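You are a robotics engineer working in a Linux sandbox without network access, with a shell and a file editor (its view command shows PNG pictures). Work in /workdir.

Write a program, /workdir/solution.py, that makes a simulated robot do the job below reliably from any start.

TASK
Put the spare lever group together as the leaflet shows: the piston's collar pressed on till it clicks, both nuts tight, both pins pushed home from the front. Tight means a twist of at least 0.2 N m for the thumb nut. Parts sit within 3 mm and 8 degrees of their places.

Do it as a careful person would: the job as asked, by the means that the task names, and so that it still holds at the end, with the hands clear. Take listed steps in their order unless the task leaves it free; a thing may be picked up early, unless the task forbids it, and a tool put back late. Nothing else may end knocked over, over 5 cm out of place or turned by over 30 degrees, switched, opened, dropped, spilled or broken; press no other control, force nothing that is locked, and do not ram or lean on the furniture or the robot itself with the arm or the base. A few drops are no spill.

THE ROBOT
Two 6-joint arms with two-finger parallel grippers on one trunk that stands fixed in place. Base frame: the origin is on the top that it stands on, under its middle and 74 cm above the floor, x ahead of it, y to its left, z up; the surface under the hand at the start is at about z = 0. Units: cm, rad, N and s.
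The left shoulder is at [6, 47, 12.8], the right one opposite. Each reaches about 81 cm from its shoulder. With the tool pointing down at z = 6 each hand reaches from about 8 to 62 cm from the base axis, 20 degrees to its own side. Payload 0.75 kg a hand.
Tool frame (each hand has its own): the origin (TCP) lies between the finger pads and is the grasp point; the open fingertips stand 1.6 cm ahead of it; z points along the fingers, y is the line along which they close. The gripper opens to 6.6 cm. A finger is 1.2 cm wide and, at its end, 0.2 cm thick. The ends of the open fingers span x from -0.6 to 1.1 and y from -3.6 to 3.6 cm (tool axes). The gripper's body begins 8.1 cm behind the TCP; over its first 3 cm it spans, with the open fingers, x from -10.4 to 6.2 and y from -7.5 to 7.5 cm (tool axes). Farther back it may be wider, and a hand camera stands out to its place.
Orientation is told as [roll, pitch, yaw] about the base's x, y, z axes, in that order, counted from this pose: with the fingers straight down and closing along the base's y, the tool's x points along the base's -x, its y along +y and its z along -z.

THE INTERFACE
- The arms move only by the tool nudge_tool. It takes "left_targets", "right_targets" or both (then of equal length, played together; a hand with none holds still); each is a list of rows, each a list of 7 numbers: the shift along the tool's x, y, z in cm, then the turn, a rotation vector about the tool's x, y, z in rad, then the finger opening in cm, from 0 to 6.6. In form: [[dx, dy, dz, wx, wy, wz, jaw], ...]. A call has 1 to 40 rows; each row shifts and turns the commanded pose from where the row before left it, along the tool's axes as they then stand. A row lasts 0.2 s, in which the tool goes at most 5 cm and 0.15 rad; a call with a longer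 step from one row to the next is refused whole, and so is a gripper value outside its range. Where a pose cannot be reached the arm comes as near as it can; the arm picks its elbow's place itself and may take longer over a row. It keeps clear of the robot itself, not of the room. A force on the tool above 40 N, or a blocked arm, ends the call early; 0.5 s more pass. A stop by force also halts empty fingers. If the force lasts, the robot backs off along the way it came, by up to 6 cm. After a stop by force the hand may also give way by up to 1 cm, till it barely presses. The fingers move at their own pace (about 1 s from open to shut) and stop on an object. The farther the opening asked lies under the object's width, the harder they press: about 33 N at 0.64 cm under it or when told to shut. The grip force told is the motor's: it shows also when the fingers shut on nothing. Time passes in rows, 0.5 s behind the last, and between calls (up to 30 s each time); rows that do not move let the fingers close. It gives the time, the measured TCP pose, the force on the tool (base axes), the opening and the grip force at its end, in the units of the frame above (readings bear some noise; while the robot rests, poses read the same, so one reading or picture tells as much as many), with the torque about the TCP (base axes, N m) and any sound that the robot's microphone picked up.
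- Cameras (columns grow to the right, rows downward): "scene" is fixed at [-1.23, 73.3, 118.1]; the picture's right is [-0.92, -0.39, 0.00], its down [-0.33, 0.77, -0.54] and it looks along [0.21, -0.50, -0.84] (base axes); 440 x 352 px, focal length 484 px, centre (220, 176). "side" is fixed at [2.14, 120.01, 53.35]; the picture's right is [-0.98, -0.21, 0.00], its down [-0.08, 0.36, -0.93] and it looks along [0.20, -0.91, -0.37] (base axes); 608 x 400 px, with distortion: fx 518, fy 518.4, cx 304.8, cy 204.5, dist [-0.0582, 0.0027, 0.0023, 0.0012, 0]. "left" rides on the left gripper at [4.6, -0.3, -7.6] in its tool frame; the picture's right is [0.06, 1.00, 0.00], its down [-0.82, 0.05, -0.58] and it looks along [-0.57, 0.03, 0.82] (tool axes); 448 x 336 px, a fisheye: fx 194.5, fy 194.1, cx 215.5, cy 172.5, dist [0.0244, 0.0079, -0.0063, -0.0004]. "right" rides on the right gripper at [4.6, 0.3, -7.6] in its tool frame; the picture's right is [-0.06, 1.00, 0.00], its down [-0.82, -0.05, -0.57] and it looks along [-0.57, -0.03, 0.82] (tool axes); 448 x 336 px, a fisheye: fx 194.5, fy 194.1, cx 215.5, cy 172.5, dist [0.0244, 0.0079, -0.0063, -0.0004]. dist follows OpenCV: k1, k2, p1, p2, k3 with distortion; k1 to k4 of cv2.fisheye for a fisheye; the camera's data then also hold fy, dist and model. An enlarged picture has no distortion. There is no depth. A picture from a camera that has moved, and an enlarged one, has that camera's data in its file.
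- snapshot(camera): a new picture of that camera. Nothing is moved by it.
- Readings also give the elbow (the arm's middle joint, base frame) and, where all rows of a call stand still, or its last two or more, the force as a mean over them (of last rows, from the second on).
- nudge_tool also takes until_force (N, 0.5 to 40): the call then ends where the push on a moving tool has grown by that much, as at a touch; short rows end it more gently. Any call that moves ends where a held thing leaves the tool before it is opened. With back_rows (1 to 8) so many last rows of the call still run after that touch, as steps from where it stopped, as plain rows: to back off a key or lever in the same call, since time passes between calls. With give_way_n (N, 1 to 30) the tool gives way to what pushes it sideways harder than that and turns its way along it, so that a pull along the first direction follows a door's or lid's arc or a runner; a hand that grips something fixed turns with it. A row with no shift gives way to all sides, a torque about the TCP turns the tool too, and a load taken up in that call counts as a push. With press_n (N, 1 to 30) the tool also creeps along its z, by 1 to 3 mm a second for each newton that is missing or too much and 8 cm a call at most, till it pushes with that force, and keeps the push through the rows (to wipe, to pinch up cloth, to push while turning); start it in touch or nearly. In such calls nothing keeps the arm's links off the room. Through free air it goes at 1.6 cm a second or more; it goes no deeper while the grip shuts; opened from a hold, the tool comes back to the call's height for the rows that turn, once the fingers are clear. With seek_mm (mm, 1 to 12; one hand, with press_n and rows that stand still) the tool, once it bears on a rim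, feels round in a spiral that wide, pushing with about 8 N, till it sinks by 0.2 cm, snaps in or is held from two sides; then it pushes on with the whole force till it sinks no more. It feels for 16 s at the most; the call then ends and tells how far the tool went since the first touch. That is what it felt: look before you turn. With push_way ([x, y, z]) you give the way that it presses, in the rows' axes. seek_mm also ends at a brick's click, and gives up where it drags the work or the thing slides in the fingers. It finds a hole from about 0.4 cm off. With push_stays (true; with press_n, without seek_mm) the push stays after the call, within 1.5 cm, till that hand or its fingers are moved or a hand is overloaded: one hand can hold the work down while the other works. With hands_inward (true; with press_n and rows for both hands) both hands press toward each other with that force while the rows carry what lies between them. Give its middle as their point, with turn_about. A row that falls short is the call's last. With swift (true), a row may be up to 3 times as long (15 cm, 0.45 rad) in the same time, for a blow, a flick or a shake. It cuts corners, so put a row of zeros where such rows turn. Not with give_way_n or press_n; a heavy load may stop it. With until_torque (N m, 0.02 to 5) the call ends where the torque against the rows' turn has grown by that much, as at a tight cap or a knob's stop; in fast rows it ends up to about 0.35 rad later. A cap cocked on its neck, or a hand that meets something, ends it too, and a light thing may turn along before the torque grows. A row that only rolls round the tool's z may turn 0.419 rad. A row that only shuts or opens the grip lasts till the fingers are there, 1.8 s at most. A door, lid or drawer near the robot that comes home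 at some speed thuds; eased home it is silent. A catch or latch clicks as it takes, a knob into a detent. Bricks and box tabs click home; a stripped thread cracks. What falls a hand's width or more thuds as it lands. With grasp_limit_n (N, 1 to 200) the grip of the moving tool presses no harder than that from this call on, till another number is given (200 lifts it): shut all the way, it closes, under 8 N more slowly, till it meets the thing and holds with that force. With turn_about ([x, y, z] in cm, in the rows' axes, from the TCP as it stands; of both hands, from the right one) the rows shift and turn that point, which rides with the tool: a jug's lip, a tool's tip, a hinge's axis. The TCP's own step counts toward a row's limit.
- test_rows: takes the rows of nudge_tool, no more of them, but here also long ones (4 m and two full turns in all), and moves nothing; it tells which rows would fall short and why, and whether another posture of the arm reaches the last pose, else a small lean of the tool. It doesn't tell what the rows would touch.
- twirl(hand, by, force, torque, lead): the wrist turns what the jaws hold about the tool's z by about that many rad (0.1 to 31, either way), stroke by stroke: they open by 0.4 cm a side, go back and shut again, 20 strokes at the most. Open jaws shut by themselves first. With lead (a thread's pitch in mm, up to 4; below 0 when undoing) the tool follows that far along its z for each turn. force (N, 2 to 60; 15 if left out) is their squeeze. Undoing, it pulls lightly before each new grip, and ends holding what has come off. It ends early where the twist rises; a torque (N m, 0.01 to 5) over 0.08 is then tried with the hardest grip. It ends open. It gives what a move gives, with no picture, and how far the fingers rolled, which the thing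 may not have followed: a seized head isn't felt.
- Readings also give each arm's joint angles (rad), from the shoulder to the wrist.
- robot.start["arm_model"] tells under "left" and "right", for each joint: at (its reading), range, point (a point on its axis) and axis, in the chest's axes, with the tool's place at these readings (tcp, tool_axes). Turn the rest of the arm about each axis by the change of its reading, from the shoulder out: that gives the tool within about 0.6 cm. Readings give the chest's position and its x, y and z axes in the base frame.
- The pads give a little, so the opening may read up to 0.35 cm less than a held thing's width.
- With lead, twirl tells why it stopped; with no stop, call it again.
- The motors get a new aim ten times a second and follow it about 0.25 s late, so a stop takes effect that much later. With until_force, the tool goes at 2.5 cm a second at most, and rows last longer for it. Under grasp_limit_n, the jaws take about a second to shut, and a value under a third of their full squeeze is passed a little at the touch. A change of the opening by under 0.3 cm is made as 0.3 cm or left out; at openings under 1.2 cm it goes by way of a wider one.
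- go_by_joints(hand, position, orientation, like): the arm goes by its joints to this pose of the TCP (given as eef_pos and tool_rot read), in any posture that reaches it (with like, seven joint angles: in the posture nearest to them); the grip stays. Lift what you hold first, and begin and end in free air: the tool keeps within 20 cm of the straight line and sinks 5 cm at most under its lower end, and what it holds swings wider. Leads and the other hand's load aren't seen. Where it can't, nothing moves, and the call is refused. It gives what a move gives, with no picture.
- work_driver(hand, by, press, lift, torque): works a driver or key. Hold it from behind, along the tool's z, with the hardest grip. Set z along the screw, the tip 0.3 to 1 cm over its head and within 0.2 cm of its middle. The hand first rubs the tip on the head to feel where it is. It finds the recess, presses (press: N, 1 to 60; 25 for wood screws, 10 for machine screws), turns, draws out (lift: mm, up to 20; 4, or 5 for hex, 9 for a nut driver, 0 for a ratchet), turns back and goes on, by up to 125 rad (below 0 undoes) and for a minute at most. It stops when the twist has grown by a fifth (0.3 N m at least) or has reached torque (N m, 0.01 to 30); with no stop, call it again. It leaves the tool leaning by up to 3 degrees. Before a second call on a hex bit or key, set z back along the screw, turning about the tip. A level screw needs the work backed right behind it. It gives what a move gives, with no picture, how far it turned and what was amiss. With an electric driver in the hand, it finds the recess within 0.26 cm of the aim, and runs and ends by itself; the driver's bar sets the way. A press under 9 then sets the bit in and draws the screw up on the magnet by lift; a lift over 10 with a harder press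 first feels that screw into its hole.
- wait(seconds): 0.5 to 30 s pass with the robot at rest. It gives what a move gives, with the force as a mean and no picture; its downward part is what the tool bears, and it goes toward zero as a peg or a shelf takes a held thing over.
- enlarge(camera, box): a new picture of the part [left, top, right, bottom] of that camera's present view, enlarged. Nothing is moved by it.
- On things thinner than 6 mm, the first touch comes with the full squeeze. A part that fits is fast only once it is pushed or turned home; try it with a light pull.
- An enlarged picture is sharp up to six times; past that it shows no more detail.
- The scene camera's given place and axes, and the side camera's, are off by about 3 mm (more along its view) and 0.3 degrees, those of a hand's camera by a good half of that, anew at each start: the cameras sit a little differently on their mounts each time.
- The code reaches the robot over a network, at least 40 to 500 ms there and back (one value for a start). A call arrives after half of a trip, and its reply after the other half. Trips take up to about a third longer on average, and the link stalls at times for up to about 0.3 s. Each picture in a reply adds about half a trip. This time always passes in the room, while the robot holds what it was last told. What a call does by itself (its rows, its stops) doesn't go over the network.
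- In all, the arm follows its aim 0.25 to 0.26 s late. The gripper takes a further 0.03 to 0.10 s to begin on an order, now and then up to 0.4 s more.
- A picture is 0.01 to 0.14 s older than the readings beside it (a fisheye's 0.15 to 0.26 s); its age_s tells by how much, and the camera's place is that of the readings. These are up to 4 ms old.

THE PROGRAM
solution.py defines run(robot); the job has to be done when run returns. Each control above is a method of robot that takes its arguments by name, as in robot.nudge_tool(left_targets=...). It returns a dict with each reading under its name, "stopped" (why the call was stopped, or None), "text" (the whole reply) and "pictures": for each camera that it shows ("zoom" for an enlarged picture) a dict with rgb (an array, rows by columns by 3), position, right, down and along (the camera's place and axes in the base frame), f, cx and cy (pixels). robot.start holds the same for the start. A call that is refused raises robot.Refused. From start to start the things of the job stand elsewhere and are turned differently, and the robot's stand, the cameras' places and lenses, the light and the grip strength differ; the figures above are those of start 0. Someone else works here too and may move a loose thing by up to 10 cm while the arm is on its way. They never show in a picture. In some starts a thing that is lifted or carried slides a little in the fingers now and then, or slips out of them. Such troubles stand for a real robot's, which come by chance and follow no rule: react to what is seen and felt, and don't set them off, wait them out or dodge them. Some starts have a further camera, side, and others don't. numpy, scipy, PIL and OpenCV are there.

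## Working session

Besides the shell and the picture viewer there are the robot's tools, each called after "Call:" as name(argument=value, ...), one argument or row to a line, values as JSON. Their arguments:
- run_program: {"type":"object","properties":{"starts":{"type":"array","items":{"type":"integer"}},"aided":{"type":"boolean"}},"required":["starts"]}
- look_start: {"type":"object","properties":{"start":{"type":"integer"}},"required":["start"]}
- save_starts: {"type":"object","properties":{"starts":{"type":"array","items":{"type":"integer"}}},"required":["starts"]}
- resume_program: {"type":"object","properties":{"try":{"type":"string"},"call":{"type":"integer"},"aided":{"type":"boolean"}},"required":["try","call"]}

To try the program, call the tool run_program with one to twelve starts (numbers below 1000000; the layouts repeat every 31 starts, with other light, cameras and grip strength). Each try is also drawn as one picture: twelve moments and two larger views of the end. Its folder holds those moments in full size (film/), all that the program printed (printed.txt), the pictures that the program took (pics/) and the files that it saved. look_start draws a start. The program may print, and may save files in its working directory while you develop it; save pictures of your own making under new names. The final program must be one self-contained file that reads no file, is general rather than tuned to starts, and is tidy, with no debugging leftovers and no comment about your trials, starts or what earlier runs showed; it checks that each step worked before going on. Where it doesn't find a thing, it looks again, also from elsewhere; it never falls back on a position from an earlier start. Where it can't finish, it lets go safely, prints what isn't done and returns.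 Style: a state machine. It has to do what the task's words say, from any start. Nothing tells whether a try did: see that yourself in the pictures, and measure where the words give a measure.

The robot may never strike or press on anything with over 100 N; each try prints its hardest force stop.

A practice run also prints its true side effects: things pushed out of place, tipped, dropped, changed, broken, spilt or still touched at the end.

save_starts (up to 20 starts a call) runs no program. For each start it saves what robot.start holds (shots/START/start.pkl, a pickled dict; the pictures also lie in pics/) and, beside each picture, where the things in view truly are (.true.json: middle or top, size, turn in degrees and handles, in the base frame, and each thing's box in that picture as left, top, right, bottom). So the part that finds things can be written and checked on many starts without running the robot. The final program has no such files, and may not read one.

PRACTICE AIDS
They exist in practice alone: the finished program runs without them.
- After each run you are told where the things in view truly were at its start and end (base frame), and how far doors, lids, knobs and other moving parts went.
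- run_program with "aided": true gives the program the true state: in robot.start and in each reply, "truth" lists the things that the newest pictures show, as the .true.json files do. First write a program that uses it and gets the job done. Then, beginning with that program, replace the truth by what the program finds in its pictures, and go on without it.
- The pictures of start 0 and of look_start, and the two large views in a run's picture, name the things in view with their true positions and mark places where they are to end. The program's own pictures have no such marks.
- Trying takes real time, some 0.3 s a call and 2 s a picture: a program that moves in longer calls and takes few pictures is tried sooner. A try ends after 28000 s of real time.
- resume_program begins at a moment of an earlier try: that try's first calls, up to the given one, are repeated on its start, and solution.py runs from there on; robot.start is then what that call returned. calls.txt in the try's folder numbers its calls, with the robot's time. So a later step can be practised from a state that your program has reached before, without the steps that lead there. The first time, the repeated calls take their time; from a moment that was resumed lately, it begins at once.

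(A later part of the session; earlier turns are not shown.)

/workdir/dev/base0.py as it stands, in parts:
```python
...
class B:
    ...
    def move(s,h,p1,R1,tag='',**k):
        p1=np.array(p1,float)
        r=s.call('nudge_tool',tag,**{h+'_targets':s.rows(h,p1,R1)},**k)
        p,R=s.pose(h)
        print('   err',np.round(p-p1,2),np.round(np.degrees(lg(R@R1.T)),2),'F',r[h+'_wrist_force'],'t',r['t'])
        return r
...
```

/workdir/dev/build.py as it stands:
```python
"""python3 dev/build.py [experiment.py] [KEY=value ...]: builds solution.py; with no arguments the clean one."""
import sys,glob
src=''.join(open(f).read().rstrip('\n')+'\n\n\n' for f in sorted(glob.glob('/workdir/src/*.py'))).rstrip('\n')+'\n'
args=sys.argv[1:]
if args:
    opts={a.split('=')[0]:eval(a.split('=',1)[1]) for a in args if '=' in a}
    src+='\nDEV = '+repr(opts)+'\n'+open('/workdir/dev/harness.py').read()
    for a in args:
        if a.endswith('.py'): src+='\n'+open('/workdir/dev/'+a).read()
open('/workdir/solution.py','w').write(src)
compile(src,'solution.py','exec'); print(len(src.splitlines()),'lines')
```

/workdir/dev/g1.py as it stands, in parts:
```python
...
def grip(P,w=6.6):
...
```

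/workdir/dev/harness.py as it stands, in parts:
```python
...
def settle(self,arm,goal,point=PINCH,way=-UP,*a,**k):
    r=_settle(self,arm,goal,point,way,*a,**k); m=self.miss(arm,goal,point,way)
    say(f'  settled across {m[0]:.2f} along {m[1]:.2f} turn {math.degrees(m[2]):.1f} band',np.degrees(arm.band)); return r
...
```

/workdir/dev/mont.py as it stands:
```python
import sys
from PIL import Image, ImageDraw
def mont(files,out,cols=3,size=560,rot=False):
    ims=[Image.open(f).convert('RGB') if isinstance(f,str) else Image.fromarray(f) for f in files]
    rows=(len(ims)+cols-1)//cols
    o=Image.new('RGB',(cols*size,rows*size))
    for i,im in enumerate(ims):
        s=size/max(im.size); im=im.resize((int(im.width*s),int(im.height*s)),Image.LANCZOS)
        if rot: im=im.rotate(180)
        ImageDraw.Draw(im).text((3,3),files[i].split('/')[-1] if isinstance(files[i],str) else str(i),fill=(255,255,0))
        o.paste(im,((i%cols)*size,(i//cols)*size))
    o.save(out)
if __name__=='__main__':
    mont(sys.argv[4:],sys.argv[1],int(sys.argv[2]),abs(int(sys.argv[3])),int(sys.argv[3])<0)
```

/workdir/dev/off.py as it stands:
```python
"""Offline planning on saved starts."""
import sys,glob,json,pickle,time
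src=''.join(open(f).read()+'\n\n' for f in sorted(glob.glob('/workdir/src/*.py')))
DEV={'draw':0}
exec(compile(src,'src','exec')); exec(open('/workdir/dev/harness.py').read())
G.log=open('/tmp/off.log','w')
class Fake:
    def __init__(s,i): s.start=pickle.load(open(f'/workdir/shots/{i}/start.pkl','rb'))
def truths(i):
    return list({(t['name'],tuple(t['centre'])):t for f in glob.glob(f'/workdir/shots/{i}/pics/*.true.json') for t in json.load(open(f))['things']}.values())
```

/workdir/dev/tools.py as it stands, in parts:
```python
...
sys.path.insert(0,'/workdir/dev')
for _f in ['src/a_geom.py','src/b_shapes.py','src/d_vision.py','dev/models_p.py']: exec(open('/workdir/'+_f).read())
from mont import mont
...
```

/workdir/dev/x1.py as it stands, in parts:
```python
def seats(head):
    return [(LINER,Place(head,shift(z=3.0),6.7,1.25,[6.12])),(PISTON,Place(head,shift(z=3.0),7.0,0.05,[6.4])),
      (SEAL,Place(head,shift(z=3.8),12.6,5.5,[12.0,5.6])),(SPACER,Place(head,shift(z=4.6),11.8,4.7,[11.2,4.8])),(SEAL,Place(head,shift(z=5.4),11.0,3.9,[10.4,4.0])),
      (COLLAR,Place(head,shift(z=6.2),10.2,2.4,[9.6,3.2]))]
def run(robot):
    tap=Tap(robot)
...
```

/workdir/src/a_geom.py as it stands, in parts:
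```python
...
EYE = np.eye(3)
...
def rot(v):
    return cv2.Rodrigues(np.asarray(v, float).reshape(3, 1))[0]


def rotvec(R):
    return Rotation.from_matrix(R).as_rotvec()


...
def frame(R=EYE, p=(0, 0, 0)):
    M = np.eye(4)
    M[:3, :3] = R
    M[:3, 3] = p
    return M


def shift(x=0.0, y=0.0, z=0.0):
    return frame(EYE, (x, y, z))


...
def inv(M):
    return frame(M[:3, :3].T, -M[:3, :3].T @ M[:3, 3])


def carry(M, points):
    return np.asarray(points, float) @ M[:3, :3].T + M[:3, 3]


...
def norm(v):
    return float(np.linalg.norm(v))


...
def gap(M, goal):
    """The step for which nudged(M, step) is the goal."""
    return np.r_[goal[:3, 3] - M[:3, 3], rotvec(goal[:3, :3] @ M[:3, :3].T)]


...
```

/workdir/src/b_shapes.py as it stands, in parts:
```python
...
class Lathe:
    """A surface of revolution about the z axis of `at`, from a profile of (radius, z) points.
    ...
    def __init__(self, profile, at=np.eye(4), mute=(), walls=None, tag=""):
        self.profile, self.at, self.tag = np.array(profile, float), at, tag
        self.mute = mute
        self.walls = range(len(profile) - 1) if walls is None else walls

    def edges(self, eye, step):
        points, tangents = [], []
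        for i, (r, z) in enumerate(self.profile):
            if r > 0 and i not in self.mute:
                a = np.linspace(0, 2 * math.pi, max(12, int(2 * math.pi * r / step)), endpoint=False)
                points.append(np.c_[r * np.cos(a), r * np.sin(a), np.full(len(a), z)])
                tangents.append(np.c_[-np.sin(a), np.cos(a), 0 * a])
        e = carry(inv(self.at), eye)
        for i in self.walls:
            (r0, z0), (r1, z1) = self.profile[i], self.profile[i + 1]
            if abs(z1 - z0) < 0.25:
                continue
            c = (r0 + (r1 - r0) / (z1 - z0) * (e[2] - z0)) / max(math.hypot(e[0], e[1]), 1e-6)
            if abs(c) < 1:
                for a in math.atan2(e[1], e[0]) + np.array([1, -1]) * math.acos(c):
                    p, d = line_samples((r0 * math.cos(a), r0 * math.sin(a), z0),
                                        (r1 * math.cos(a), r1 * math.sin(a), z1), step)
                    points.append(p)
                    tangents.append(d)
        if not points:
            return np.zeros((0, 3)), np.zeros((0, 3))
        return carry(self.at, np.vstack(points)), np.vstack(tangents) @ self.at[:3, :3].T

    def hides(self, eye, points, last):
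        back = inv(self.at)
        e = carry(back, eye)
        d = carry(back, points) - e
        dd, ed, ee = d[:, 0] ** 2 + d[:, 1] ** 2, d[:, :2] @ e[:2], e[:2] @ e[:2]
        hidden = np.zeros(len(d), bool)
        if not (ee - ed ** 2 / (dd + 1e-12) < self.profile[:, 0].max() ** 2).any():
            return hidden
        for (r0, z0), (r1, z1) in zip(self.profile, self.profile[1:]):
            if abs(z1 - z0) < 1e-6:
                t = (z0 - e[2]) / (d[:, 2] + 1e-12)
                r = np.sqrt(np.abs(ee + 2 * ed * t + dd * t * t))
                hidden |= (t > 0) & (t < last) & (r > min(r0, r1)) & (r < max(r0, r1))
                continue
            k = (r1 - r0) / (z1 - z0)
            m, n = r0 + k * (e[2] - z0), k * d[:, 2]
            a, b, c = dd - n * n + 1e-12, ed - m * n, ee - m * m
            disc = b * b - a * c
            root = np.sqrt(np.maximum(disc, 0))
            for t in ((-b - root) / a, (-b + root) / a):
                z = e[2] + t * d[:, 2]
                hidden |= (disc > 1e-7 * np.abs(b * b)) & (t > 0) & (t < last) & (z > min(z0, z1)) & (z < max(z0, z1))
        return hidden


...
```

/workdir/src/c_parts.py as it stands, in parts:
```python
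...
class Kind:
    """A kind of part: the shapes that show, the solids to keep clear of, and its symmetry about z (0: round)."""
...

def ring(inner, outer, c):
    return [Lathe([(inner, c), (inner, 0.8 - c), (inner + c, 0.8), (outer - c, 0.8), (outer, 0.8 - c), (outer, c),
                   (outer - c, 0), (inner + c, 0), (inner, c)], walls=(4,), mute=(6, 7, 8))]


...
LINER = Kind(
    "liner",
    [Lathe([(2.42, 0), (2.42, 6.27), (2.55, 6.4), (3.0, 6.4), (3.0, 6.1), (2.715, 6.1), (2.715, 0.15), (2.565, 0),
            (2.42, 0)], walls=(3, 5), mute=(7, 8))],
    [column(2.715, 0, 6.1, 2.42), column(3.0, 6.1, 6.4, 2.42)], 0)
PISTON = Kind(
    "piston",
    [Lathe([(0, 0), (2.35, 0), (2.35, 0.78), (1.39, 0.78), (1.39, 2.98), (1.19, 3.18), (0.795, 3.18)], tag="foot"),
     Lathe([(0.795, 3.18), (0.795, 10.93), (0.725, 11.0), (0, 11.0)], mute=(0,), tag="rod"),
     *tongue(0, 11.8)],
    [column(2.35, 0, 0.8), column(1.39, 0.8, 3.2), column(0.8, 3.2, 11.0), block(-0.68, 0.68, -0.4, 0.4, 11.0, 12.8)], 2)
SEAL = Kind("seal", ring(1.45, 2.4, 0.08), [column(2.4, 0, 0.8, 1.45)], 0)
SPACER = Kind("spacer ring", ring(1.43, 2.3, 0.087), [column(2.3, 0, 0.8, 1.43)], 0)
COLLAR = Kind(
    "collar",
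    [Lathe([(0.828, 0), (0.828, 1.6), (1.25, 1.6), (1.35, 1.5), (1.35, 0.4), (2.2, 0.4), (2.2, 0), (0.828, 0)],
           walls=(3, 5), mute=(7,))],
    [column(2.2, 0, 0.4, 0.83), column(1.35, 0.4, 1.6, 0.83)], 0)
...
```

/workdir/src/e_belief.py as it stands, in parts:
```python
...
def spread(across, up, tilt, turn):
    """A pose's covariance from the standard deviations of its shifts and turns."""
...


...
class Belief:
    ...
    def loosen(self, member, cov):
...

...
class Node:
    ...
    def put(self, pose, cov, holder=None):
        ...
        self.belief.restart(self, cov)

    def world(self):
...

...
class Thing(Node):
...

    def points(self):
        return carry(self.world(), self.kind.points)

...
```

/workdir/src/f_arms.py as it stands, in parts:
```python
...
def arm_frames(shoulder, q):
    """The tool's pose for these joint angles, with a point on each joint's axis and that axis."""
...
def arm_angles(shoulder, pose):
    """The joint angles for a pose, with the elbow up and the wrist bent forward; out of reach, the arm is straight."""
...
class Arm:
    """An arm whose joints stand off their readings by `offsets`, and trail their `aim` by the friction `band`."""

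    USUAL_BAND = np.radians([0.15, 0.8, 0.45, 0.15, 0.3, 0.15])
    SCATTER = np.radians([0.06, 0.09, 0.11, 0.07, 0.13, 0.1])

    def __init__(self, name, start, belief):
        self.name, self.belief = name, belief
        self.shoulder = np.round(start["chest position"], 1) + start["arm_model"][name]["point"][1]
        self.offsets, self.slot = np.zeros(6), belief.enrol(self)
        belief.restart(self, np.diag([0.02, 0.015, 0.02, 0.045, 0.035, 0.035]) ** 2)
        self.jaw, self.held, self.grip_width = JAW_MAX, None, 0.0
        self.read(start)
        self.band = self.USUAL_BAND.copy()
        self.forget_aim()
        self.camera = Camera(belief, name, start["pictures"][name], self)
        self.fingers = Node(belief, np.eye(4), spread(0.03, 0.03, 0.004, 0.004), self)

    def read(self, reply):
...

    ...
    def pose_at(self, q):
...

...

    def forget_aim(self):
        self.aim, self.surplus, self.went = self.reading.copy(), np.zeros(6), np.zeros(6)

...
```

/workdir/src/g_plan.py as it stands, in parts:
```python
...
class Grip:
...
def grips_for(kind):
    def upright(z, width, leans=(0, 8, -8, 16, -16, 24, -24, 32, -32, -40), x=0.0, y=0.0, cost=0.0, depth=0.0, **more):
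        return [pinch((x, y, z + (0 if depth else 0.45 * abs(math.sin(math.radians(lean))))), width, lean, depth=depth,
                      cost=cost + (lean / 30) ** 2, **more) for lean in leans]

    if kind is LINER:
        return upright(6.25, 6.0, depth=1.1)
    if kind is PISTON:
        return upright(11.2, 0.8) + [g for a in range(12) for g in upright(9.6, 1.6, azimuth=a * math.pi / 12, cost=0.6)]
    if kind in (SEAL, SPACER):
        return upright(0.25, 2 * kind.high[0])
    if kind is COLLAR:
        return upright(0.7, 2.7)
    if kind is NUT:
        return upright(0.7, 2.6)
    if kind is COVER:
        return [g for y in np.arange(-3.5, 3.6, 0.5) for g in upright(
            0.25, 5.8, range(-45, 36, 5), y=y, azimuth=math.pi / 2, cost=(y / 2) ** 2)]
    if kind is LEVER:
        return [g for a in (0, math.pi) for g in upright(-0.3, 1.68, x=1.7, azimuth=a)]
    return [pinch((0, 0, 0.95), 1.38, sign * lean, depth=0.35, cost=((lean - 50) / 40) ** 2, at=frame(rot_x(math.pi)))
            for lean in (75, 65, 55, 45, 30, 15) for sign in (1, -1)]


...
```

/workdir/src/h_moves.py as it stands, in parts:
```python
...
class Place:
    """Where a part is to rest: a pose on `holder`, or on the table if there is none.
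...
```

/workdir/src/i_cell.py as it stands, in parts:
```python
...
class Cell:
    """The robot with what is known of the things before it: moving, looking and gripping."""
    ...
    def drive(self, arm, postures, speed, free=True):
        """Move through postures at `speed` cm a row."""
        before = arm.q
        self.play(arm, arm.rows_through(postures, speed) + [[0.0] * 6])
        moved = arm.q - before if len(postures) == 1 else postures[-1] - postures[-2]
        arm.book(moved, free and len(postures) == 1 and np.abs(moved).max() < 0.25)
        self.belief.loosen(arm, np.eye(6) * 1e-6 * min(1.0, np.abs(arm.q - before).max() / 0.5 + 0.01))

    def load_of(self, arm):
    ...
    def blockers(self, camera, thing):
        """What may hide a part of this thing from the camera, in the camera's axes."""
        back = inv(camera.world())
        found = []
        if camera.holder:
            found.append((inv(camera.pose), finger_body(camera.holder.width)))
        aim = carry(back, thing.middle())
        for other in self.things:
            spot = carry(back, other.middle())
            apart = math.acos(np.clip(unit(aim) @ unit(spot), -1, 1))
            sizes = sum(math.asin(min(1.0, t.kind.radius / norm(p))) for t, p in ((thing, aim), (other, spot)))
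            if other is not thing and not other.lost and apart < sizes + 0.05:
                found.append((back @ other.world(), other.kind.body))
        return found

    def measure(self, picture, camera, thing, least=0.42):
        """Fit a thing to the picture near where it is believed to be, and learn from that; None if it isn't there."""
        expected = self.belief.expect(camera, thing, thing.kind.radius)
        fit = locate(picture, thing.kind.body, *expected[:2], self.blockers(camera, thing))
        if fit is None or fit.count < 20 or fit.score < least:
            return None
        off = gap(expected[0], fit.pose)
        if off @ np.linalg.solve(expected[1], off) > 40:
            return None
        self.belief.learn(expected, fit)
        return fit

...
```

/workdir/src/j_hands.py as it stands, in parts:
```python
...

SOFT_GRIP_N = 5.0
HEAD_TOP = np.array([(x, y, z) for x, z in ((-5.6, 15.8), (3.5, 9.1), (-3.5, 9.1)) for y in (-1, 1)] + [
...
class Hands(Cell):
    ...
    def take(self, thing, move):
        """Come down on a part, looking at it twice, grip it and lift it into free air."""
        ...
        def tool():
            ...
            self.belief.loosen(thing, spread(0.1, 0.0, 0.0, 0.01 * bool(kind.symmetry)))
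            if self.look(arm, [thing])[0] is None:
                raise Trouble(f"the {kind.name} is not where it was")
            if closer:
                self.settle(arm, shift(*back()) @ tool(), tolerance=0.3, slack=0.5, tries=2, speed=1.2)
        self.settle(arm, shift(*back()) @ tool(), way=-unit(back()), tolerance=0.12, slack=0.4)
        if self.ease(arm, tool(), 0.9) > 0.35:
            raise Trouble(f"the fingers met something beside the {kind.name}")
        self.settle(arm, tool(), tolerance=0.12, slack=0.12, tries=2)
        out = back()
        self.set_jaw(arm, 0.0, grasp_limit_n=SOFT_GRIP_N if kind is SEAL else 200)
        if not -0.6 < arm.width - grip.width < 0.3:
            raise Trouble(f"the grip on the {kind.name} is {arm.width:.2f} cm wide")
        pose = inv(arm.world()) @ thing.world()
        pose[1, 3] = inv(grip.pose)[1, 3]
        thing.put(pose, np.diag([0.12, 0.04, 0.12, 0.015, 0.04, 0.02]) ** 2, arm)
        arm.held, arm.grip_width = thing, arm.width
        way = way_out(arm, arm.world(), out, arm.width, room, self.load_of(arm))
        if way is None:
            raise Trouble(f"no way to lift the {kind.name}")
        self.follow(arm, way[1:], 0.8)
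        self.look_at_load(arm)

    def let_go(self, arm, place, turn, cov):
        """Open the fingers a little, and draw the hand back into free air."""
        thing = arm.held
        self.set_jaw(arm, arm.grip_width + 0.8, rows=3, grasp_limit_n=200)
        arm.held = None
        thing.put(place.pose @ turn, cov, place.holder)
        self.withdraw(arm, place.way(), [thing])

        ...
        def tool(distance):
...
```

```bash
cd /workdir && python3 - <<'E'
import re
p='src/f_arms.py'; s=open(p).read()
a=s.index('    def forget_aim(self):')
s=s[:a]+'''    def jacobian(self, point):
        return self.slopes(point)[:, self.slot]

    def forget_aim(self):
        """After a move that the robot ended itself, the aim is only known to lie within the band."""
        self.aim, self.way = self.reading.copy(), np.zeros(6)
        self.drag_cov[:6] = self.drag_cov[:, :6] = 0
        self.drag_cov[:6, :6] = np.diag(self.band ** 2)

    def doubt_aim(self, degrees):
        self.drag_cov[:6, :6] += np.diag(np.radians(degrees) ** 2)

    def rows_through(self, postures, speed):
        """Rows along straight lines in joint space, with the aim of each joint that moves led by its friction."""
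        here = self.reading
        aims = [self.pose_at(self.aim)]
        for q in postures:
            change = q - self.offsets - here
            self.way = np.sign(change) * (np.abs(change) > 3e-4)
            lead = self.way * self.band
            for count in itertools.count(max(1, int(np.abs(change).max() / 0.14))):
                t = np.arange(1, count + 1) / count
                t = t if count < 4 or len(postures) > 4 else t - 0.1 * np.sin(2 * math.pi * t)
                leg = [self.pose_at(here + change * s + lead) for s in t]
                steps = [gap(a, b) for a, b in zip(aims[-1:] + leg, leg)]
                if all(norm(s[:3]) < max(speed, 4.5 * (i == 0)) and norm(s[3:]) < 0.14 for i, s in enumerate(steps)) \\
                        or count > 400:
                    break
            aims, here = aims + leg, here + change
            self.aim = here + lead
        return rows_between(aims)

    def book(self, far, free):
        """Learn from where the joints came to rest: each one that was driven trails its aim by its band."""
        back = np.linalg.inv(self.jacobian(self.world()[:3, 3]))
        wander = back @ spread(0.025, 0.04, 0.002, 0.002) @ back.T
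        self.drag_cov[:6, :6] += wander * (1 if free else 6) + far * np.diag(self.USUAL_SAG ** 2)
        self.drag_cov[6:, 6:] += far * np.diag(0.15 * self.USUAL_BAND) ** 2
        driven = self.way != 0
        if driven.any():
            H = np.c_[np.eye(6), -np.diag(self.way)][driven]
            gain = self.drag_cov @ H.T @ np.linalg.inv(H @ self.drag_cov @ H.T + wander[driven][:, driven])
            step = gain @ (self.reading - self.aim + self.way * self.band)[driven]
            self.drag_cov -= gain @ H @ self.drag_cov
            self.aim = self.aim + step[:6]
            self.band = np.clip(self.band + step[6:] * free, 0.4 * self.USUAL_BAND, 1.9 * self.USUAL_BAND)

    def step_toward(self, goal, point, way, along):
        """The posture that brings `point` surest onto its goal, sparing the joints whose friction is in doubt.

        `along` is the error along `way` that is as bad as half a millimetre across it.
        """
        here = self.world()
        spot = carry(here, point)
        weights = np.zeros((6, 6))
        weights[:3, :3] = (EYE - np.outer(way, way)) / 0.05 + np.outer(way, way) / along
        weights[3:, 3:] = EYE / 0.009
        slopes = weights @ self.jacobian(spot)
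        wanted = weights @ np.r_[carry(goal, point) - spot, gap(here, goal)[3:]]
        options = []
        for used in itertools.product((False, True), repeat=6):
            used, change = np.array(used), np.zeros(6)
            change[used] = np.linalg.lstsq(slopes[:, used], wanted, rcond=None)[0]
            H = slopes @ (np.c_[np.eye(6), -np.diag(np.sign(change))] * used[:, None])
            doubt = np.trace(H @ self.drag_cov @ H.T) + norm(slopes * self.SCATTER * used) ** 2
            options.append((norm(slopes @ change - wanted) ** 2 + doubt, change))
        return self.q + min(options, key=lambda o: o[0])[1]


def rows_between(poses):
    """The rows that take the tool from the first pose through the others."""
    steps = [inv(a) @ b for a, b in zip(poses, poses[1:])]
    return [[*map(float, s[:3, 3]), *map(float, rotvec(s[:3, :3]))] for s in steps]
'''
s=s.replace('''    USUAL_BAND = np.radians([0.15, 0.8, 0.45, 0.15, 0.3, 0.15])
    SCATTER = np.radians([0.06, 0.09, 0.11, 0.07, 0.13, 0.1])
''','''    USUAL_BAND = np.radians([0.14, 0.9, 0.43, 0.13, 0.25, 0.16])
    USUAL_SAG = np.radians([0.2, 0.4, 0.4, 0.2, 0.3, 0.2])
    SCATTER = np.radians([0.04, 0.09, 0.09, 0.05, 0.1, 0.07])
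''').replace('''        self.band = self.USUAL_BAND.copy()
''','''        self.band, self.drag_cov = self.USUAL_BAND.copy(), np.zeros((12, 12))
        self.drag_cov[6:, 6:] = np.outer(self.band, self.band) * (np.eye(6) + 1) * 0.2 ** 2
''')
open(p,'w').write(s)

p='src/i_cell.py'; s=open(p).read()
s=s.replace('''        moved = arm.q - before if len(postures) == 1 else postures[-1] - postures[-2]
        arm.book(moved, free and len(postures) == 1 and np.abs(moved).max() < 0.25)
        self.belief.loosen(arm, np.eye(6) * 1e-6 * min(1.0, np.abs(arm.q - before).max() / 0.5 + 0.01))
''','''        far = np.abs(arm.q - before).max()
        arm.book(far, free)
        self.belief.loosen(arm, np.eye(6) * 1e-6 * min(1.0, far / 0.5 + 0.01))
''')
open(p,'w').write(s)

p='src/b_shapes.py'; s=open(p).read()
s=s.replace('''        self.mute = mute
''','''        self.back, self.mute = np.linalg.inv(at), mute
''').replace("e = carry(inv(self.at), eye)","e = carry(self.back, eye)").replace('''        back = inv(self.at)
        e = carry(back, eye)
        d = carry(back, points) - e
''','''        e = carry(self.back, eye)
        d = carry(self.back, points) - e
''')
open(p,'w').write(s)

p='src/c_parts.py'; s=open(p).read()
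s=s.replace('''def ring(inner, outer, c):
    return [Lathe([(inner, c), (inner, 0.8 - c), (inner + c, 0.8), (outer - c, 0.8), (outer, 0.8 - c), (outer, c),
                   (outer - c, 0), (inner + c, 0), (inner, c)], walls=(4,), mute=(6, 7, 8))]
''','''def ring(inner, outer, c, squash=0.0):
    """A ring with chamfers, squashed along its y by a share of its width."""
    return [Lathe([(inner, c), (inner, 0.8 - c), (inner + c, 0.8), (outer - c, 0.8), (outer, 0.8 - c), (outer, c),
                   (outer - c, 0), (inner + c, 0), (inner, c)], np.diag([1 + squash, 1 - squash, 1, 1]),
                  walls=(4,), mute=(6, 7, 8))]


def seal_body(width=4.8):
    return ring(1.45, 2.4, 0.08, max(0.0, 1 - width / 4.8))
''').replace('Kind("seal", ring(1.45, 2.4, 0.08),','Kind("seal", seal_body(),')
open(p,'w').write(s)

p='src/e_belief.py'; s=open(p).read()
s=s.replace('''    def points(self):
''','''    def body(self):
        return seal_body(self.holder.width) if self.kind is SEAL and isinstance(self.holder, Arm) else self.kind.body

    def points(self):
''')
open(p,'w').write(s)
p='src/i_cell.py'; s=open(p).read()
s=s.replace("other.kind.body","other.body()").replace("thing.kind.body","thing.body()")
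open(p,'w').write(s)
p='dev/harness.py'; s=open(p).read()
s=s.replace("thing.kind.body","thing.body()")
open(p,'w').write(s)
p='src/g_plan.py'; s=open(p).read()
s=s.replace("upright(11.2, 0.8)","upright(11.45, 0.8)")
open(p,'w').write(s)
E
cd dev && python3 lay.py
```

```text
 0 bore  26.9   2.0 yaw    89 | l bore24   2.0 bore17   5.6 st   8.7   4.7 | r bore24  -1.7 bore17   2.0 st   4.7   1.3 | B 34 -23 -63 | l. l. l. l. l. l.
 1 bore  24.2  12.8 yaw  -102 | l bore24  12.9 bore17  16.5 st  14.6  20.5 | r bore24 -10.9 bore17  -7.3 st  -6.6  -5.8 | B 35 -24 -124 | l. l. l. l. l. l.
 2 bore  32.2   7.5 yaw   -80 | l bore24   4.2 bore17   7.9 st   7.1  10.7 | r bore24  -8.9 bore17  -5.3 st  -6.8  -1.5 | B 27 -24 -91 | l. l. l. l. l. l.
 3 bore  40.1  -8.1 yaw  -179 | l bore24 -13.2 bore17  -9.6 st -12.4  -4.5 | r bore24  -0.1 bore17   3.5 st   8.1   1.3 | B 28 -28 -93 | l. l. l. lr. l. l.
 4 bore  31.1  11.2 yaw   -99 | l bore24   7.8 bore17  11.5 st   9.4  15.7 | r bore24 -11.7 bore17  -8.1 st  -8.2  -5.9 | B 28 -24 -109 | l. l. l. lr. l. l.
 5 bore  32.9  -7.9 yaw    12 | l bore24  -9.5 bore17  -5.9 st  -0.2  -9.2 | r bore24   4.2 bore17   7.8 st   5.8  12.1 | B 36 -24 -95 | l. l. l. lr. l. l.
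 6 bore  26.9   0.9 yaw  -154 | l bore24   1.0 bore17   4.6 st   1.2  10.4 | r bore24  -0.6 bore17   3.0 st   7.1   1.2 | B 22 -19 -96 | l. l. l. r. l. l.
 7 bore  34.2 -10.3 yaw    -2 | l bore24 -12.2 bore17  -8.6 st  -3.4 -11.5 | r bore24   5.3 bore17   8.9 st   6.3  13.8 | B 36 -29 -90 | lr. l. l. l. l. l.
 8 bore  35.0  -6.3 yaw  -160 | l bore24  -9.1 bore17  -5.4 st  -8.8   0.3 | r bore24   1.7 bore17   5.3 st   9.0   3.8 | B 31 -28 -94 | l. l. l. l. l. l.
 9 bore  32.3  -2.7 yaw   -84 | l bore24  -4.6 bore17  -1.0 st  -1.6   1.8 | r bore24   0.1 bore17   3.8 st   2.1   7.6 | B 30 -25 -89 | l. l. lr. l. . l.
10 bore  36.3   8.2 yaw   -90 | l bore24   2.4 bore17   6.0 st   4.3   9.9 | r bore24 -11.4 bore17  -7.7 st  -8.8  -4.4 | B 30 -25 -111 | l. l. l. l. l. l.
11 bore  36.8  10.1 yaw   -93 | l bore24   3.5 bore17   7.2 st   5.1  11.4 | r bore24 -13.3 bore17  -9.6 st -10.5  -6.6 | B 30 -24 -121 | l. l. l. l. l. l.
12 bore  38.2  10.2 yaw   -74 | l bore24   2.8 bore17   6.4 st   5.5   9.4 | r bore24 -14.1 bore17 -10.4 st -12.6  -6.0 | B 31 -20 -91 | l. l. l. l. l. l.
13 bore  43.5   1.4 yaw  -140 | l bore24  -7.4 bore17  -3.8 st  -7.2   2.0 | r bore24  -9.6 bore17  -5.9 st  -3.9  -5.9 | B 24 -21 -95 | lr. l. l. l. l. l.
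14 bore  22.9  -8.9 yaw     7 | l bore24  -6.8 bore17  -3.2 st   2.6  -6.5 | r bore24   9.9 bore17  13.5 st  10.8  18.6 | B 28 -30 -68 | l. l. l. l. r. l.
15 bore  35.6   2.6 yaw   -88 | l bore24  -1.7 bore17   1.9 st   0.6   5.4 | r bore24  -6.1 bore17  -2.5 st  -3.9   1.1 | B 37 -30 -92 | l. l. l. r. l. .
16 bore  35.6  10.4 yaw   -90 | l bore24   4.5 bore17   8.2 st   6.4  12.1 | r bore24 -13.0 bore17  -9.3 st -10.4  -6.1 | B 35 -24 -88 | l. l. l. r. l. l.
17 bore  22.7  -0.1 yaw    92 | l bore24   1.6 bore17   5.3 st   7.7   4.9 | r bore24   1.8 bore17   5.4 st   8.2   4.8 | B 22 -19 -87 | l. l. l. l. l. l.
18 bore  34.2   7.6 yaw   -93 | l bore24   3.2 bore17   6.8 st   5.0  10.7 | r bore24  -9.8 bore17  -6.2 st  -7.0  -3.2 | B 29 -24 -108 | l. l. l. lr. l. l.
19 bore  32.5  12.1 yaw   -89 | l bore24   7.8 bore17  11.4 st   9.8  15.2 | r bore24 -13.2 bore17  -9.5 st -10.4  -6.5 | B 27 -21 -60 | l. l. lr. l. l. l.
20 bore  20.5   7.6 yaw   -75 | l bore24   9.6 bore17  13.2 st  13.8  14.6 | r bore24  -4.8 bore17  -1.2 st  -2.4   2.2 | B 35 -24 -89 | l. l. l. r. l. l.
21 bore  22.3  10.7 yaw   -67 | l bore24  11.8 bore17  15.4 st  16.3  16.5 | r bore24  -8.3 bore17  -4.7 st  -6.5  -0.7 | B 37 -22 -84 | l. l. l. l. l. l.
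22 bore  30.4   7.4 yaw   -77 | l bore24   5.1 bore17   8.7 st   8.3  11.2 | r bore24  -8.0 bore17  -4.4 st  -6.0  -0.5 | B 34 -22 -86 | l. l. l. l. l. l.
23 bore  35.5   3.3 yaw   -84 | l bore24  -1.1 bore17   2.5 st   1.4   5.7 | r bore24  -6.7 bore17  -3.0 st  -4.7   0.8 | B 30 -25 -104 | . l. l. lr. . l.
24 bore  34.7   0.2 yaw   -90 | l bore24  -3.3 bore17   0.3 st  -1.0   3.8 | r bore24  -3.6 bore17   0.0 st  -1.3   3.5 | B 29 -24 -95 | . l. l. lr. l. l.
25 bore  46.2  -1.6 yaw    91 | l bore24 -11.4 bore17  -7.8 st  -3.8  -9.6 | r bore24  -9.0 bore17  -5.4 st  -1.2  -7.4 | B 25 -29 -60 | lr. l. l. lr. l. l.
26 bore  31.0   7.4 yaw   -97 | l bore24   4.8 bore17   8.4 st   6.6  12.4 | r bore24  -8.2 bore17  -4.6 st  -4.9  -2.1 | B 30 -25 -90 | l. l. l. l. l. l.
27 bore  31.1  -0.7 yaw   177 | l bore24  -2.3 bore17   1.3 st  -1.4   6.5 | r bore24  -1.0 bore17   2.6 st   7.9  -0.4 | B 28 -24 -88 | l. l. l. l. l. l.
28 bore  20.3  -4.7 yaw     2 | l bore24  -2.1 bore17   1.6 st   7.2  -1.7 | r bore24   7.0 bore17  10.6 st   7.5  16.1 | B 23 -20 -89 | l. l. l. l. r. l.
29 bore  31.1   5.1 yaw   -90 | l bore24   2.8 bore17   6.4 st   5.1   9.8 | r bore24  -6.2 bore17  -2.6 st  -3.5   0.5 | B 28 -22 -99 | l. l. lr. lr. r. l.
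30 bore  18.5  23.3 yaw   166 | l bore24  24.9 bore17  28.5 st  26.1  32.9 | r bore24 -19.8 bore17 -16.2 st -10.4 -19.6 | B 31 -22 -84 | l. l. l. lr. l. l.
{'piston', 'mill hopper', 'hand lever', 'cylinder cover', 'spare group head', 'lever group leaflet', 'parts board', 'cross pin', 'cylinder liner', 'crank nut', 'thumb nut', 'piston seal', 'spacer ring', 'mill crank', 'piston collar'}
```

```bash
cd /workdir && cat > /tmp/kk.py <<'E'
exec(open('/workdir/dev/off.py').read())
np.set_printoptions(precision=2)
for run,s,h in (('012',0,'left'),('011',0,'left'),('010',0,'left'),('010',9,'left'),('010',5,'left')):
    cell=Cell(Fake(s)); arm=cell.arms[h=='right']; C=arm.pose_at(arm.reading); out=[]
    for n,name,k,r in pickle.load(open(f'/workdir/runs/{run}_start{s}/calls.pkl','rb')):
        if h+'_targets' not in k: continue
        for row in k[h+'_targets']: C=C@frame(rot(row[3:6]),row[:3])
        arm.read(r); q=arm.reading.copy(); fr,pts,ax=arm_frames(arm.shoulder,q)
        J=np.vstack([np.cross(ax,(fr[:3,3]-np.array(pts))/100).T,np.transpose(ax)])
        out.append((q,arm_angles(arm.shoulder,C)-q,J.T@np.r_[r[h+'_wrist_force'],r[h+'_moment']]))
    q,e,t=map(np.array,zip(*out)); near=np.abs(np.diff(q,axis=0)).max(1)<0.15
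    de,dt=np.diff(e,axis=0)[near],np.diff(t,axis=0)[near]
    print(run,s,'K',(dt*de).sum(0)/(de*de).sum(0),'K2',(dt*dt).sum(0)/(de*dt).sum(0),'tau range',np.percentile(t,5,axis=0),np.percentile(t,95,axis=0))
E
python3 /tmp/kk.py; python3 -c "
import pickle
s=pickle.load(open('/workdir/shots/0/start.pkl','rb')); print(s['text'][:1500]); print(s['arm_model']['left'])"
```

```text
012 0 K [ -17.13  -52.75 -119.93   -9.75  -61.28   -2.44] K2 [-3882.92  -240.58  -871.65  -857.25  -778.45   -53.55] tau range [-0.81 -1.4  -3.44 -0.47 -3.36 -0.06] [0.38 2.72 2.93 0.2  2.12 0.03]
011 0 K [ -34.76  -26.75 -115.59   -0.52   -6.84   -2.11] K2 [-1141.54  -131.75  -521.32 -3512.69 -6430.01   -59.66] tau range [-0.98 -1.42 -3.31 -0.52 -2.5  -0.06] [0.36 1.29 2.36 0.15 1.6  0.03]
010 0 K [ -53.81  -14.62 -223.31  -15.93   51.95   -6.55] K2 [ -383.09  -357.4   -322.13 -1720.74   897.13   -24.03] tau range [-0.44 -1.1  -2.48 -0.18 -1.53 -0.06] [0.43 1.11 2.27 0.16 1.3  0.06]
010 9 K [-114.77   21.06 -248.63    8.72   59.57   -2.66] K2 [-308.86 1324.88 -413.22 1311.95 1113.71  -58.39] tau range [-0.45 -1.88 -3.5  -0.23 -2.06 -0.06] [0.44 1.81 3.65 0.14 2.42 0.04]
010 5 K [ -88.37   -6.42 -236.59   -6.29   44.54   -3.47] K2 [ -233.9  -1652.13  -294.85 -1976.55   804.69   -51.12] tau range [-0.34 -1.11 -2.69 -0.21 -1.69 -0.05] [0.45 1.17 2.83 0.23 1.42 0.07]
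t: 0.0
left_eef_pos: [34.83, 6.87, 24.17]
left_tool_rot: [0.009, 0.007, -0.002]
left_wrist_force: [0.1, -0.4, 0.2]
left_moment: [0.01, 0.03, -0.03]
left_width: 6.59
left_finger_force: 0.1
left_joint angles: [0.948, 0.564, 0.0, 0.696, 0.002, 1.894, 0.944]
left_elbow: [18.3, 29.91, 35.01]
right_eef_pos: [32.29, -26.55, 29.37]
right_tool_rot: [-0.005, 0.007, 0.004]
right_wrist_force: [0.3, 0.0, 0.4]
right_moment: [0.02, 0.06, -0.05]
right_width: 6.59
right_finger_force: 0.1
right_joint angles: [0.66, -0.059, 0.0, 1.422, 0.002, 1.789, 0.656]
right_elbow: [9.31, -44.5, 43.09]
chest position: [-0.01, -0.0, 12.8]
chest axes: [[1.0, 0.0, 0.0], [0.0, 1.0, 0.0], [0.0, 0.0, 1.0]]
{'at': [0.94754, 0.56357, 0.0, 0.69674, 0.00087, 1.89298, 0.9451], 'range': [[-3.05433, 3.05433], [-1.81514, 1.22173], [0.0, 0.0], [0.03491, 3.10669], [-3.05433, 3.05433], [-1.8326, 2.19911], [-3.05433, 3.05433]], 'point': [[6.0, 47.0, -4.8], [6.0, 47.0, 0.0], [6.0, 47.0, 0.0], [18.29, 29.9, 22.18], [29.4, 14.44, 28.29], [34.96, 6.7, 31.35], [34.88, 6.8, 20.88]], 'axis': [[0.0, 0.0, -1.0], [0.812, 0.5836, 0.0], [0.0, 0.0, 0.0], [0.812, 0.5836, 0.0], [-0.5557, 0.7732, -0.3055], [0.8122, 0.5834, -0.0008], [0.0075, -0.009, 0.9999]], 'slides': [False, False, False, False, False, False, False], 'tcp': [34.82, 6.88, 11.38], 'tool_axes': [[-1.0, 0.0021, 0.0067], [0.0021, 1.0, 0.009], [-0.0067, 0.009, -0.9999]]}
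```

```bash
cd /workdir && python3 - <<'E'
p='src/j_hands.py'; s=open(p).read()
s=s.replace("SOFT_GRIP_N = 5.0","SOFT_GRIP_N = 1.5")
s=s.replace("self.settle(arm, tool(), tolerance=0.12, slack=0.12, tries=2)","self.settle(arm, tool(), tolerance=0.16, slack=0.17, tries=2)")
s=s.replace("pose = inv(arm.world()) @ thing.world()\n","pose = inv(arm.world()) @ thing.world() @ move.take.turn\n")
s=s.replace("""        arm.held, arm.grip_width = thing, arm.width
""","""        arm.held, arm.grip_width = thing, max(arm.width, grip.width)
        arm.doubt_aim(LOAD_SAG)
""").replace("""        arm.held = None
        thing.put(place.pose""","""        arm.held = None
        arm.doubt_aim(LOAD_SAG)
        thing.put(place.pose""").replace("SOFT_GRIP_N = 1.5\n","SOFT_GRIP_N = 1.5\nLOAD_SAG = (0, 0.3, 0.25, 0, 0.15, 0)\n")
open(p,'w').write(s)
p='dev/harness.py'; s=open(p).read()
a=s.index('def seats(head)')
s=s[:a]+'''def seats(head):
    return [(LINER,Place(head,shift(z=3.0),6.7,1.35,[6.12])),(PISTON,Place(head,shift(z=3.0),7.0,0.05,[6.4])),
      (SEAL,Place(head,shift(z=3.8),12.6,5.75,[12.0,5.8])),(SPACER,Place(head,shift(z=4.6),11.8,4.9,[11.2,5.0])),(SEAL,Place(head,shift(z=5.4),11.0,4.15,[10.4,4.2])),
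      (COLLAR,Place(head,shift(z=6.2),10.2,1.8,[9.6,3.4]))]
'''
open(p,'w').write(s)
E
python3 dev/build.py x1.py steps=6
```

```text
1705 linesTraceback (most recent call last):
  File "<stdin>", line 14, in <module>
ValueError: substring not found
```

Call:
run_program(
  starts=[0,16],
  aided=true,
)

```text
start 0: the program ran to its end; ended at 125 s after 93 calls; force stops 0; side effects: lg seal0 is still touched; picture: runs/013_start0/film.png
truly, at the start (base frame, cm): spare group head middle [27.0, 6.0, 7.9], turned 89.0 degrees; cylinder liner middle [47.2, 15.1, 3.2], turned 58.0 degrees; piston middle [42.8, 34.7, 6.4], turned -104.0 degrees; piston seal middle [23.0, 31.2, 0.4], turned -112.0 degrees; piston seal middle [28.5, 39.6, 0.4], turned -136.0 degrees; spacer ring middle [39.2, 6.1, 0.4], turned 13.0 degrees; cylinder cover middle [29.2, -18.7, 2.3], turned -63.0 degrees; hand lever middle [42.4, -19.5, 3.9], turned -63.0 degrees; cross pin middle [36.0, -26.0, 3.4], turned -63.0 degrees; cross pin middle [38.2, -30.4, 3.4], turned -63.0 degrees; piston collar middle [34.5, 25.3, 0.8], turned -52.0 degrees; thumb nut middle [26.9, -29.9, 1.6], turned -63.0 degrees; thumb nut middle [31.8, -35.2, 1.6], turned 98.0 degrees; parts board middle [34.3, -23.4, 2.4], turned -63.0 degrees; lever group leaflet middle [64.3, 2.2, 13.3], turned -91.0 degrees; mill crank middle [41.6, 49.2, 16.3], turned -90.0 degrees
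truly, at the end (base frame, cm): spare group head middle [27.0, 6.0, 7.9], turned 89.0 degrees; cylinder liner middle [27.0, 2.0, 6.4], turned 60.0 degrees; piston middle [27.1, 2.0, 9.4], turned -92.0 degrees; piston seal middle [23.1, 31.2, 3.1], turned -113.0 degrees; piston seal middle [28.5, 39.6, 0.4], turned -136.0 degrees; spacer ring middle [39.2, 6.1, 0.4], turned 13.0 degrees; cylinder cover middle [29.2, -18.7, 2.3], turned -63.0 degrees; hand lever middle [42.4, -19.5, 3.9], turned -63.0 degrees; cross pin middle [36.0, -26.0, 3.4], turned -63.0 degrees; cross pin middle [38.2, -30.4, 3.4], turned -63.0 degrees; piston collar middle [34.5, 25.3, 0.8], turned -52.0 degrees; thumb nut middle [26.9, -29.9, 1.6], turned -63.0 degrees; thumb nut middle [31.8, -35.2, 1.6], turned 98.0 degrees; worn cone burr middle [27.6, 46.4, 2.0], turned -90.0 degrees; mill crank middle [41.6, 49.2, 16.3], turned -90.0 degrees; coffee mill middle [41.6, 53.4, 8.2], turned -90.0 degrees
Traceback (most recent call last):
  File "solution.py", line 1696, in run
    turn=cell.bring(move.arm,move.place,guides)
  File "solution.py", line 1600, in g
    try: r=f(self,*a,**k)
           ~^^^^^^^^^^^^^
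  File "solution.py", line 1506, in bring
    raise Trouble(f"the {kind.name} cannot be brought to its place in this grip")
<run_path>.Trouble: the seal cannot be brought to its place in this grip

calls 93 t 124.9 real 84 cpu 8

start 16: the program ran to its end; ended at 55 s after 43 calls; force stops 0; side effects: lg liner is still touched; picture: runs/013_start16/film.png
truly, at the start (base frame, cm): spare group head middle [35.6, 6.4, 7.9], turned -90.0 degrees; cylinder liner middle [36.7, 22.9, 3.2], turned 1.0 degrees; piston middle [34.5, 36.6, 6.4], turned -33.0 degrees; piston seal middle [23.4, 14.6, 0.4], turned 15.0 degrees; piston seal middle [47.1, -5.9, 0.4], turned -91.0 degrees; spacer ring middle [20.8, 31.1, 0.4], turned -153.0 degrees; cylinder cover middle [32.2, -17.2, 2.3], turned -88.0 degrees; hand lever middle [43.9, -23.4, 3.9], turned -88.0 degrees; cross pin middle [35.4, -26.6, 3.4], turned -88.0 degrees; cross pin middle [35.6, -31.6, 3.4], turned -88.0 degrees; piston collar middle [49.3, 21.4, 0.8], turned -111.0 degrees; thumb nut middle [25.5, -26.5, 1.6], turned -88.0 degrees; thumb nut middle [25.7, -32.5, 1.6], turned -88.0 degrees; parts board middle [34.9, -23.7, 2.4], turned -88.0 degrees; lever group leaflet middle [64.7, 3.1, 13.3], turned -89.0 degrees
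truly, at the end (base frame, cm): spare group head middle [35.6, 6.4, 7.9], turned -90.0 degrees; cylinder liner middle [35.3, 10.3, 12.4], turned -76.0 degrees; piston middle [34.5, 36.6, 6.4], turned -33.0 degrees; piston seal middle [23.4, 14.6, 0.4], turned 15.0 degrees; piston seal middle [47.1, -5.9, 0.4], turned -91.0 degrees; spacer ring middle [20.8, 31.1, 0.4], turned -153.0 degrees; cylinder cover middle [32.2, -17.2, 2.3], turned -88.0 degrees; hand lever middle [43.9, -23.4, 3.9], turned -88.0 degrees; cross pin middle [35.4, -26.6, 3.4], turned -88.0 degrees; cross pin middle [35.6, -31.6, 3.4], turned -88.0 degrees; piston collar middle [49.3, 21.4, 0.8], turned -111.0 degrees; thumb nut middle [25.5, -26.5, 1.6], turned -88.0 degrees; thumb nut middle [25.7, -32.5, 1.6], turned -88.0 degrees; lever group leaflet middle [64.7, 3.1, 13.3], turned -89.0 degrees; parts board middle [34.9, -23.7, 2.4], turned -88.0 degrees; mill crank middle [41.6, 49.2, 16.3], turned -90.0 degrees
Traceback (most recent call last):
  File "solution.py", line 1696, in run
    turn=cell.bring(move.arm,move.place,guides)
  File "solution.py", line 1600, in g
    try: r=f(self,*a,**k)
           ~^^^^^^^^^^^^^
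  File "solution.py", line 1525, in bring
    raise Trouble(f"the {kind.name} does not go in")
<run_path>.Trouble: the liner does not go in

calls 43 t 54.9 real 34 cpu 5
```

```bash
cd /workdir && cut -c1-190 runs/013_start16/log.txt | sed -n '/bring/,$p' | head -40; cut -c1-190 runs/013_start0/log.txt | sed -n '/PLAN seal/,$p' | head -30; python3 dev/mont.py /tmp/m.png 3 448 $(ls runs/013_start16/v*.jpg | tail -2) $(ls runs/013_start0/v*.jpg | tail -1)
```

```text
  33   38.1  bring(left,_,_)
  33   38.1   park(right)
  33   38.1   travel(left,_)
  34   44.7    . nudge l 27  pos [34.64 12.17 27.1 ] F [-10.3  10.2  -9.1] M [-0.1  -0.1  -0.01] w 5.8 32.6 
  35   45.7    . nudge l 2  pos [35.85 10.68 24.1 ] F [-10.4  11.2  -6.3] M [ 0.15  0.1  -0.02] w 5.8 32.7 
  36   45.7     see liner OK score 0.60 n 490 chi 0.2 off [-0.   -0.   -0.03] [0.1 0.  0. ] sd 0.07 err [ 0.16 -0.05  0.02] tilt 0.3/0 yaw -45.4/-76.0 cpu 0.2
  36   45.7     see group head OK score 0.75 n 455 chi 4.1 off [-0.09  0.19 -0.06] [-0.2 -0.1 -0. ] sd 0.14 err [ 0.13 -0.01  0.02] tilt 0.1/0 yaw -90.4/-90.0 cpu 0.1
  37   49.4   . nudge l 13  pos [35.74 10.5  16.8 ] F [ 10.1 -12.3   2.9] M [ 0.1   0.14 -0.05] w 5.8 33.2 
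  37   49.4     settled across 0.03 along -0.11 turn 0.4 band [0.08 1.07 0.34 0.11 0.14 0.1 ]
  38   49.4     see liner OK score 0.60 n 370 chi 0.0 off [0. 0. 0.] [0. 0. 0.] sd 0.07 err [ 0.17 -0.05 -0.08] tilt 0.5/0 yaw -45.3/-76.0 cpu 0.2
  38   49.4     see group head OK score 0.76 n 408 chi 0.6 off [ 0.01  0.03 -0.01] [ 0.1 -0.   0.1] sd 0.08 err [ 0.13 -0.01  0.02] tilt 0.1/0 yaw -90.4/-90.0 cpu 0.1
  39   50.8   . nudge l 2  pos [35.69 10.47 16.82] F [ 2.6 -3.2  0.6] M [0.2  0.09 0.  ] w 5.8 33.0 
  39   50.8     settled across 0.08 along 0.07 turn 0.3 band [0.08 1.07 0.34 0.11 0.14 0.1 ]
  39   50.8   ease(left,_,0.35,_)
  40   51.8    . nudge l 2  pos [35.61 10.39 16.81] F [  9.5 -10.2   3.5] M [ 0.15  0.11 -0.05] w 5.8 33.1 
  41   52.8    . nudge l 2  pos [35.54 10.49 16.33] F [ 7.8 -9.9  3.7] M [0.12 0.21 0.01] w 5.8 32.9 
  42   53.8    . nudge l 2  pos [35.57 10.48 16.3 ] F [ 6.8 -7.7 12.4] M [ 0.09  0.28 -0.02] w 5.8 32.8 
  43   54.9    . nudge l 2  pos [35.6  10.54 16.29] F [ 7.8 -8.9 13.9] M [ 0.16  0.29 -0.02] w 5.8 32.8 
  43   54.9    -> 0.54
  43   54.9  Traceback (most recent call last):
  File "solution.py", line 1696, in run
    turn=cell.bring(move.arm,move.place,guides)
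  File "solution.py", line 1600, in g
    try: r=f(self,*a,**k)
           ~^^^^^^^^^^^^^
  File "solution.py", line 1525, in bring
    raise Trouble(f"the {kind.name} does not go in")
<run_path>.Trouble: the liner does not go in

  81  105.4  PLAN seal left cost 0.39 grip 0.00 direct True cpu 0.3
  81  105.4  take(seal,_)
  81  105.4   park(right)
  82  108.4   . nudge l 1  pos [27.15  1.87 22.05] F [ 1.2 -2.5 -0.1] M [ 0.01 -0.02  0.01] w 6.16 0.1 
  82  108.4   travel(left,_)
  83  113.5    . nudge l 22  pos [15.98 37.4  17.19] F [ 2.9 -3.5  3. ] M [ 0.14  0.2  -0.04] w 6.16 0.1 
  84  116.1    . nudge l 10  pos [22.95 30.92  7.34] F [-4.3  4.  -0.8] M [-0.03  0.08  0.02] w 6.16 0.1 
  85  116.1     see seal OK score 0.75 n 900 chi 4.4 off [ 0.   -0.12  0.11] [-0.1  0.1  0. ] sd 0.22 err [ 0.08 -0.08 -0.01] tilt 0.0/0 yaw -112.0/-112.0 cpu 0.2
  86  118.5   . nudge l 7  pos [23.31 31.    3.21] F [ 0.5 -0.2  4. ] M [0.16 0.21 0.08] w 6.16 0.0 
  86  118.5     settled across 0.13 along 0.06 turn 0.5 band [0.09 0.72 0.39 0.12 0.11 0.2 ]
  87  118.5     see seal OK score 0.65 n 900 chi 0.4 off [-0.02 -0.02  0.01] [-0.3 -0.  -0. ] sd 0.11 err [ 0.07 -0.09 -0.01] tilt 0.0/0 yaw -112.0/-112.0 cpu 0.3
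  88  119.9   . nudge l 2  pos [23.25 30.97  3.15] F [ 2.4 -1.2 -1.2] M [ 0.   -0.02  0.02] w 6.16 0.0 
  88  119.9     settled across 0.08 along 0.01 turn 0.3 band [0.12 0.72 0.39 0.12 0.11 0.2 ]
  88  119.9   ease(left,_,0.90)
  89  120.9    . nudge l 2  pos [23.08 30.93  2.49] F [0.6 0.6 4.3] M [ 0.2   0.12 -0.02] w 6.16 0.0 
  90  121.9    . nudge l 2  pos [23.24 30.96  1.89] F [-3.   1.9  3. ] M [ 0.19  0.13 -0.05] w 6.16 0.1 
  90  121.9    -> -0.01
  90  121.9     settled across 0.05 along -0.01 turn 0.3 band [0.12 0.72 0.39 0.12 0.11 0.2 ]
  91  123.7   . nudge l 1 {'grasp_limit_n': 1.5} pos [23.25 30.96  1.87] F [-3.3  1.8  3. ] M [ 0.13  0.01 -0.03] w 4.6 1.3 
  92  124.9   . nudge l 3  pos [23.29 30.87  4.56] F [ 0.2  0.3 -6.4] M [-0.14 -0.19  0.01] w 4.6 1.1 
  93  124.9     see seal OK score 0.42 n 900 chi 7.8 off [-0.    0.01 -0.22] [ 4.7  1.2 -1.3] sd 0.14 err [ 0.06 -0.05  0.19] tilt 4.3/0 yaw -35.7/-113.0 cpu 0.4
  93  124.9  bring(left,_,_)
  93  124.9  Traceback (most recent call last):
  File "solution.py", line 1696, in run
    turn=cell.bring(move.arm,move.place,guides)
  File "solution.py", line 1600, in g
    try: r=f(self,*a,**k)
           ~^^^^^^^^^^^^^
  File "solution.py", line 1506, in bring
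    raise Trouble(f"the {kind.name} cannot be brought to its place in this grip")
```

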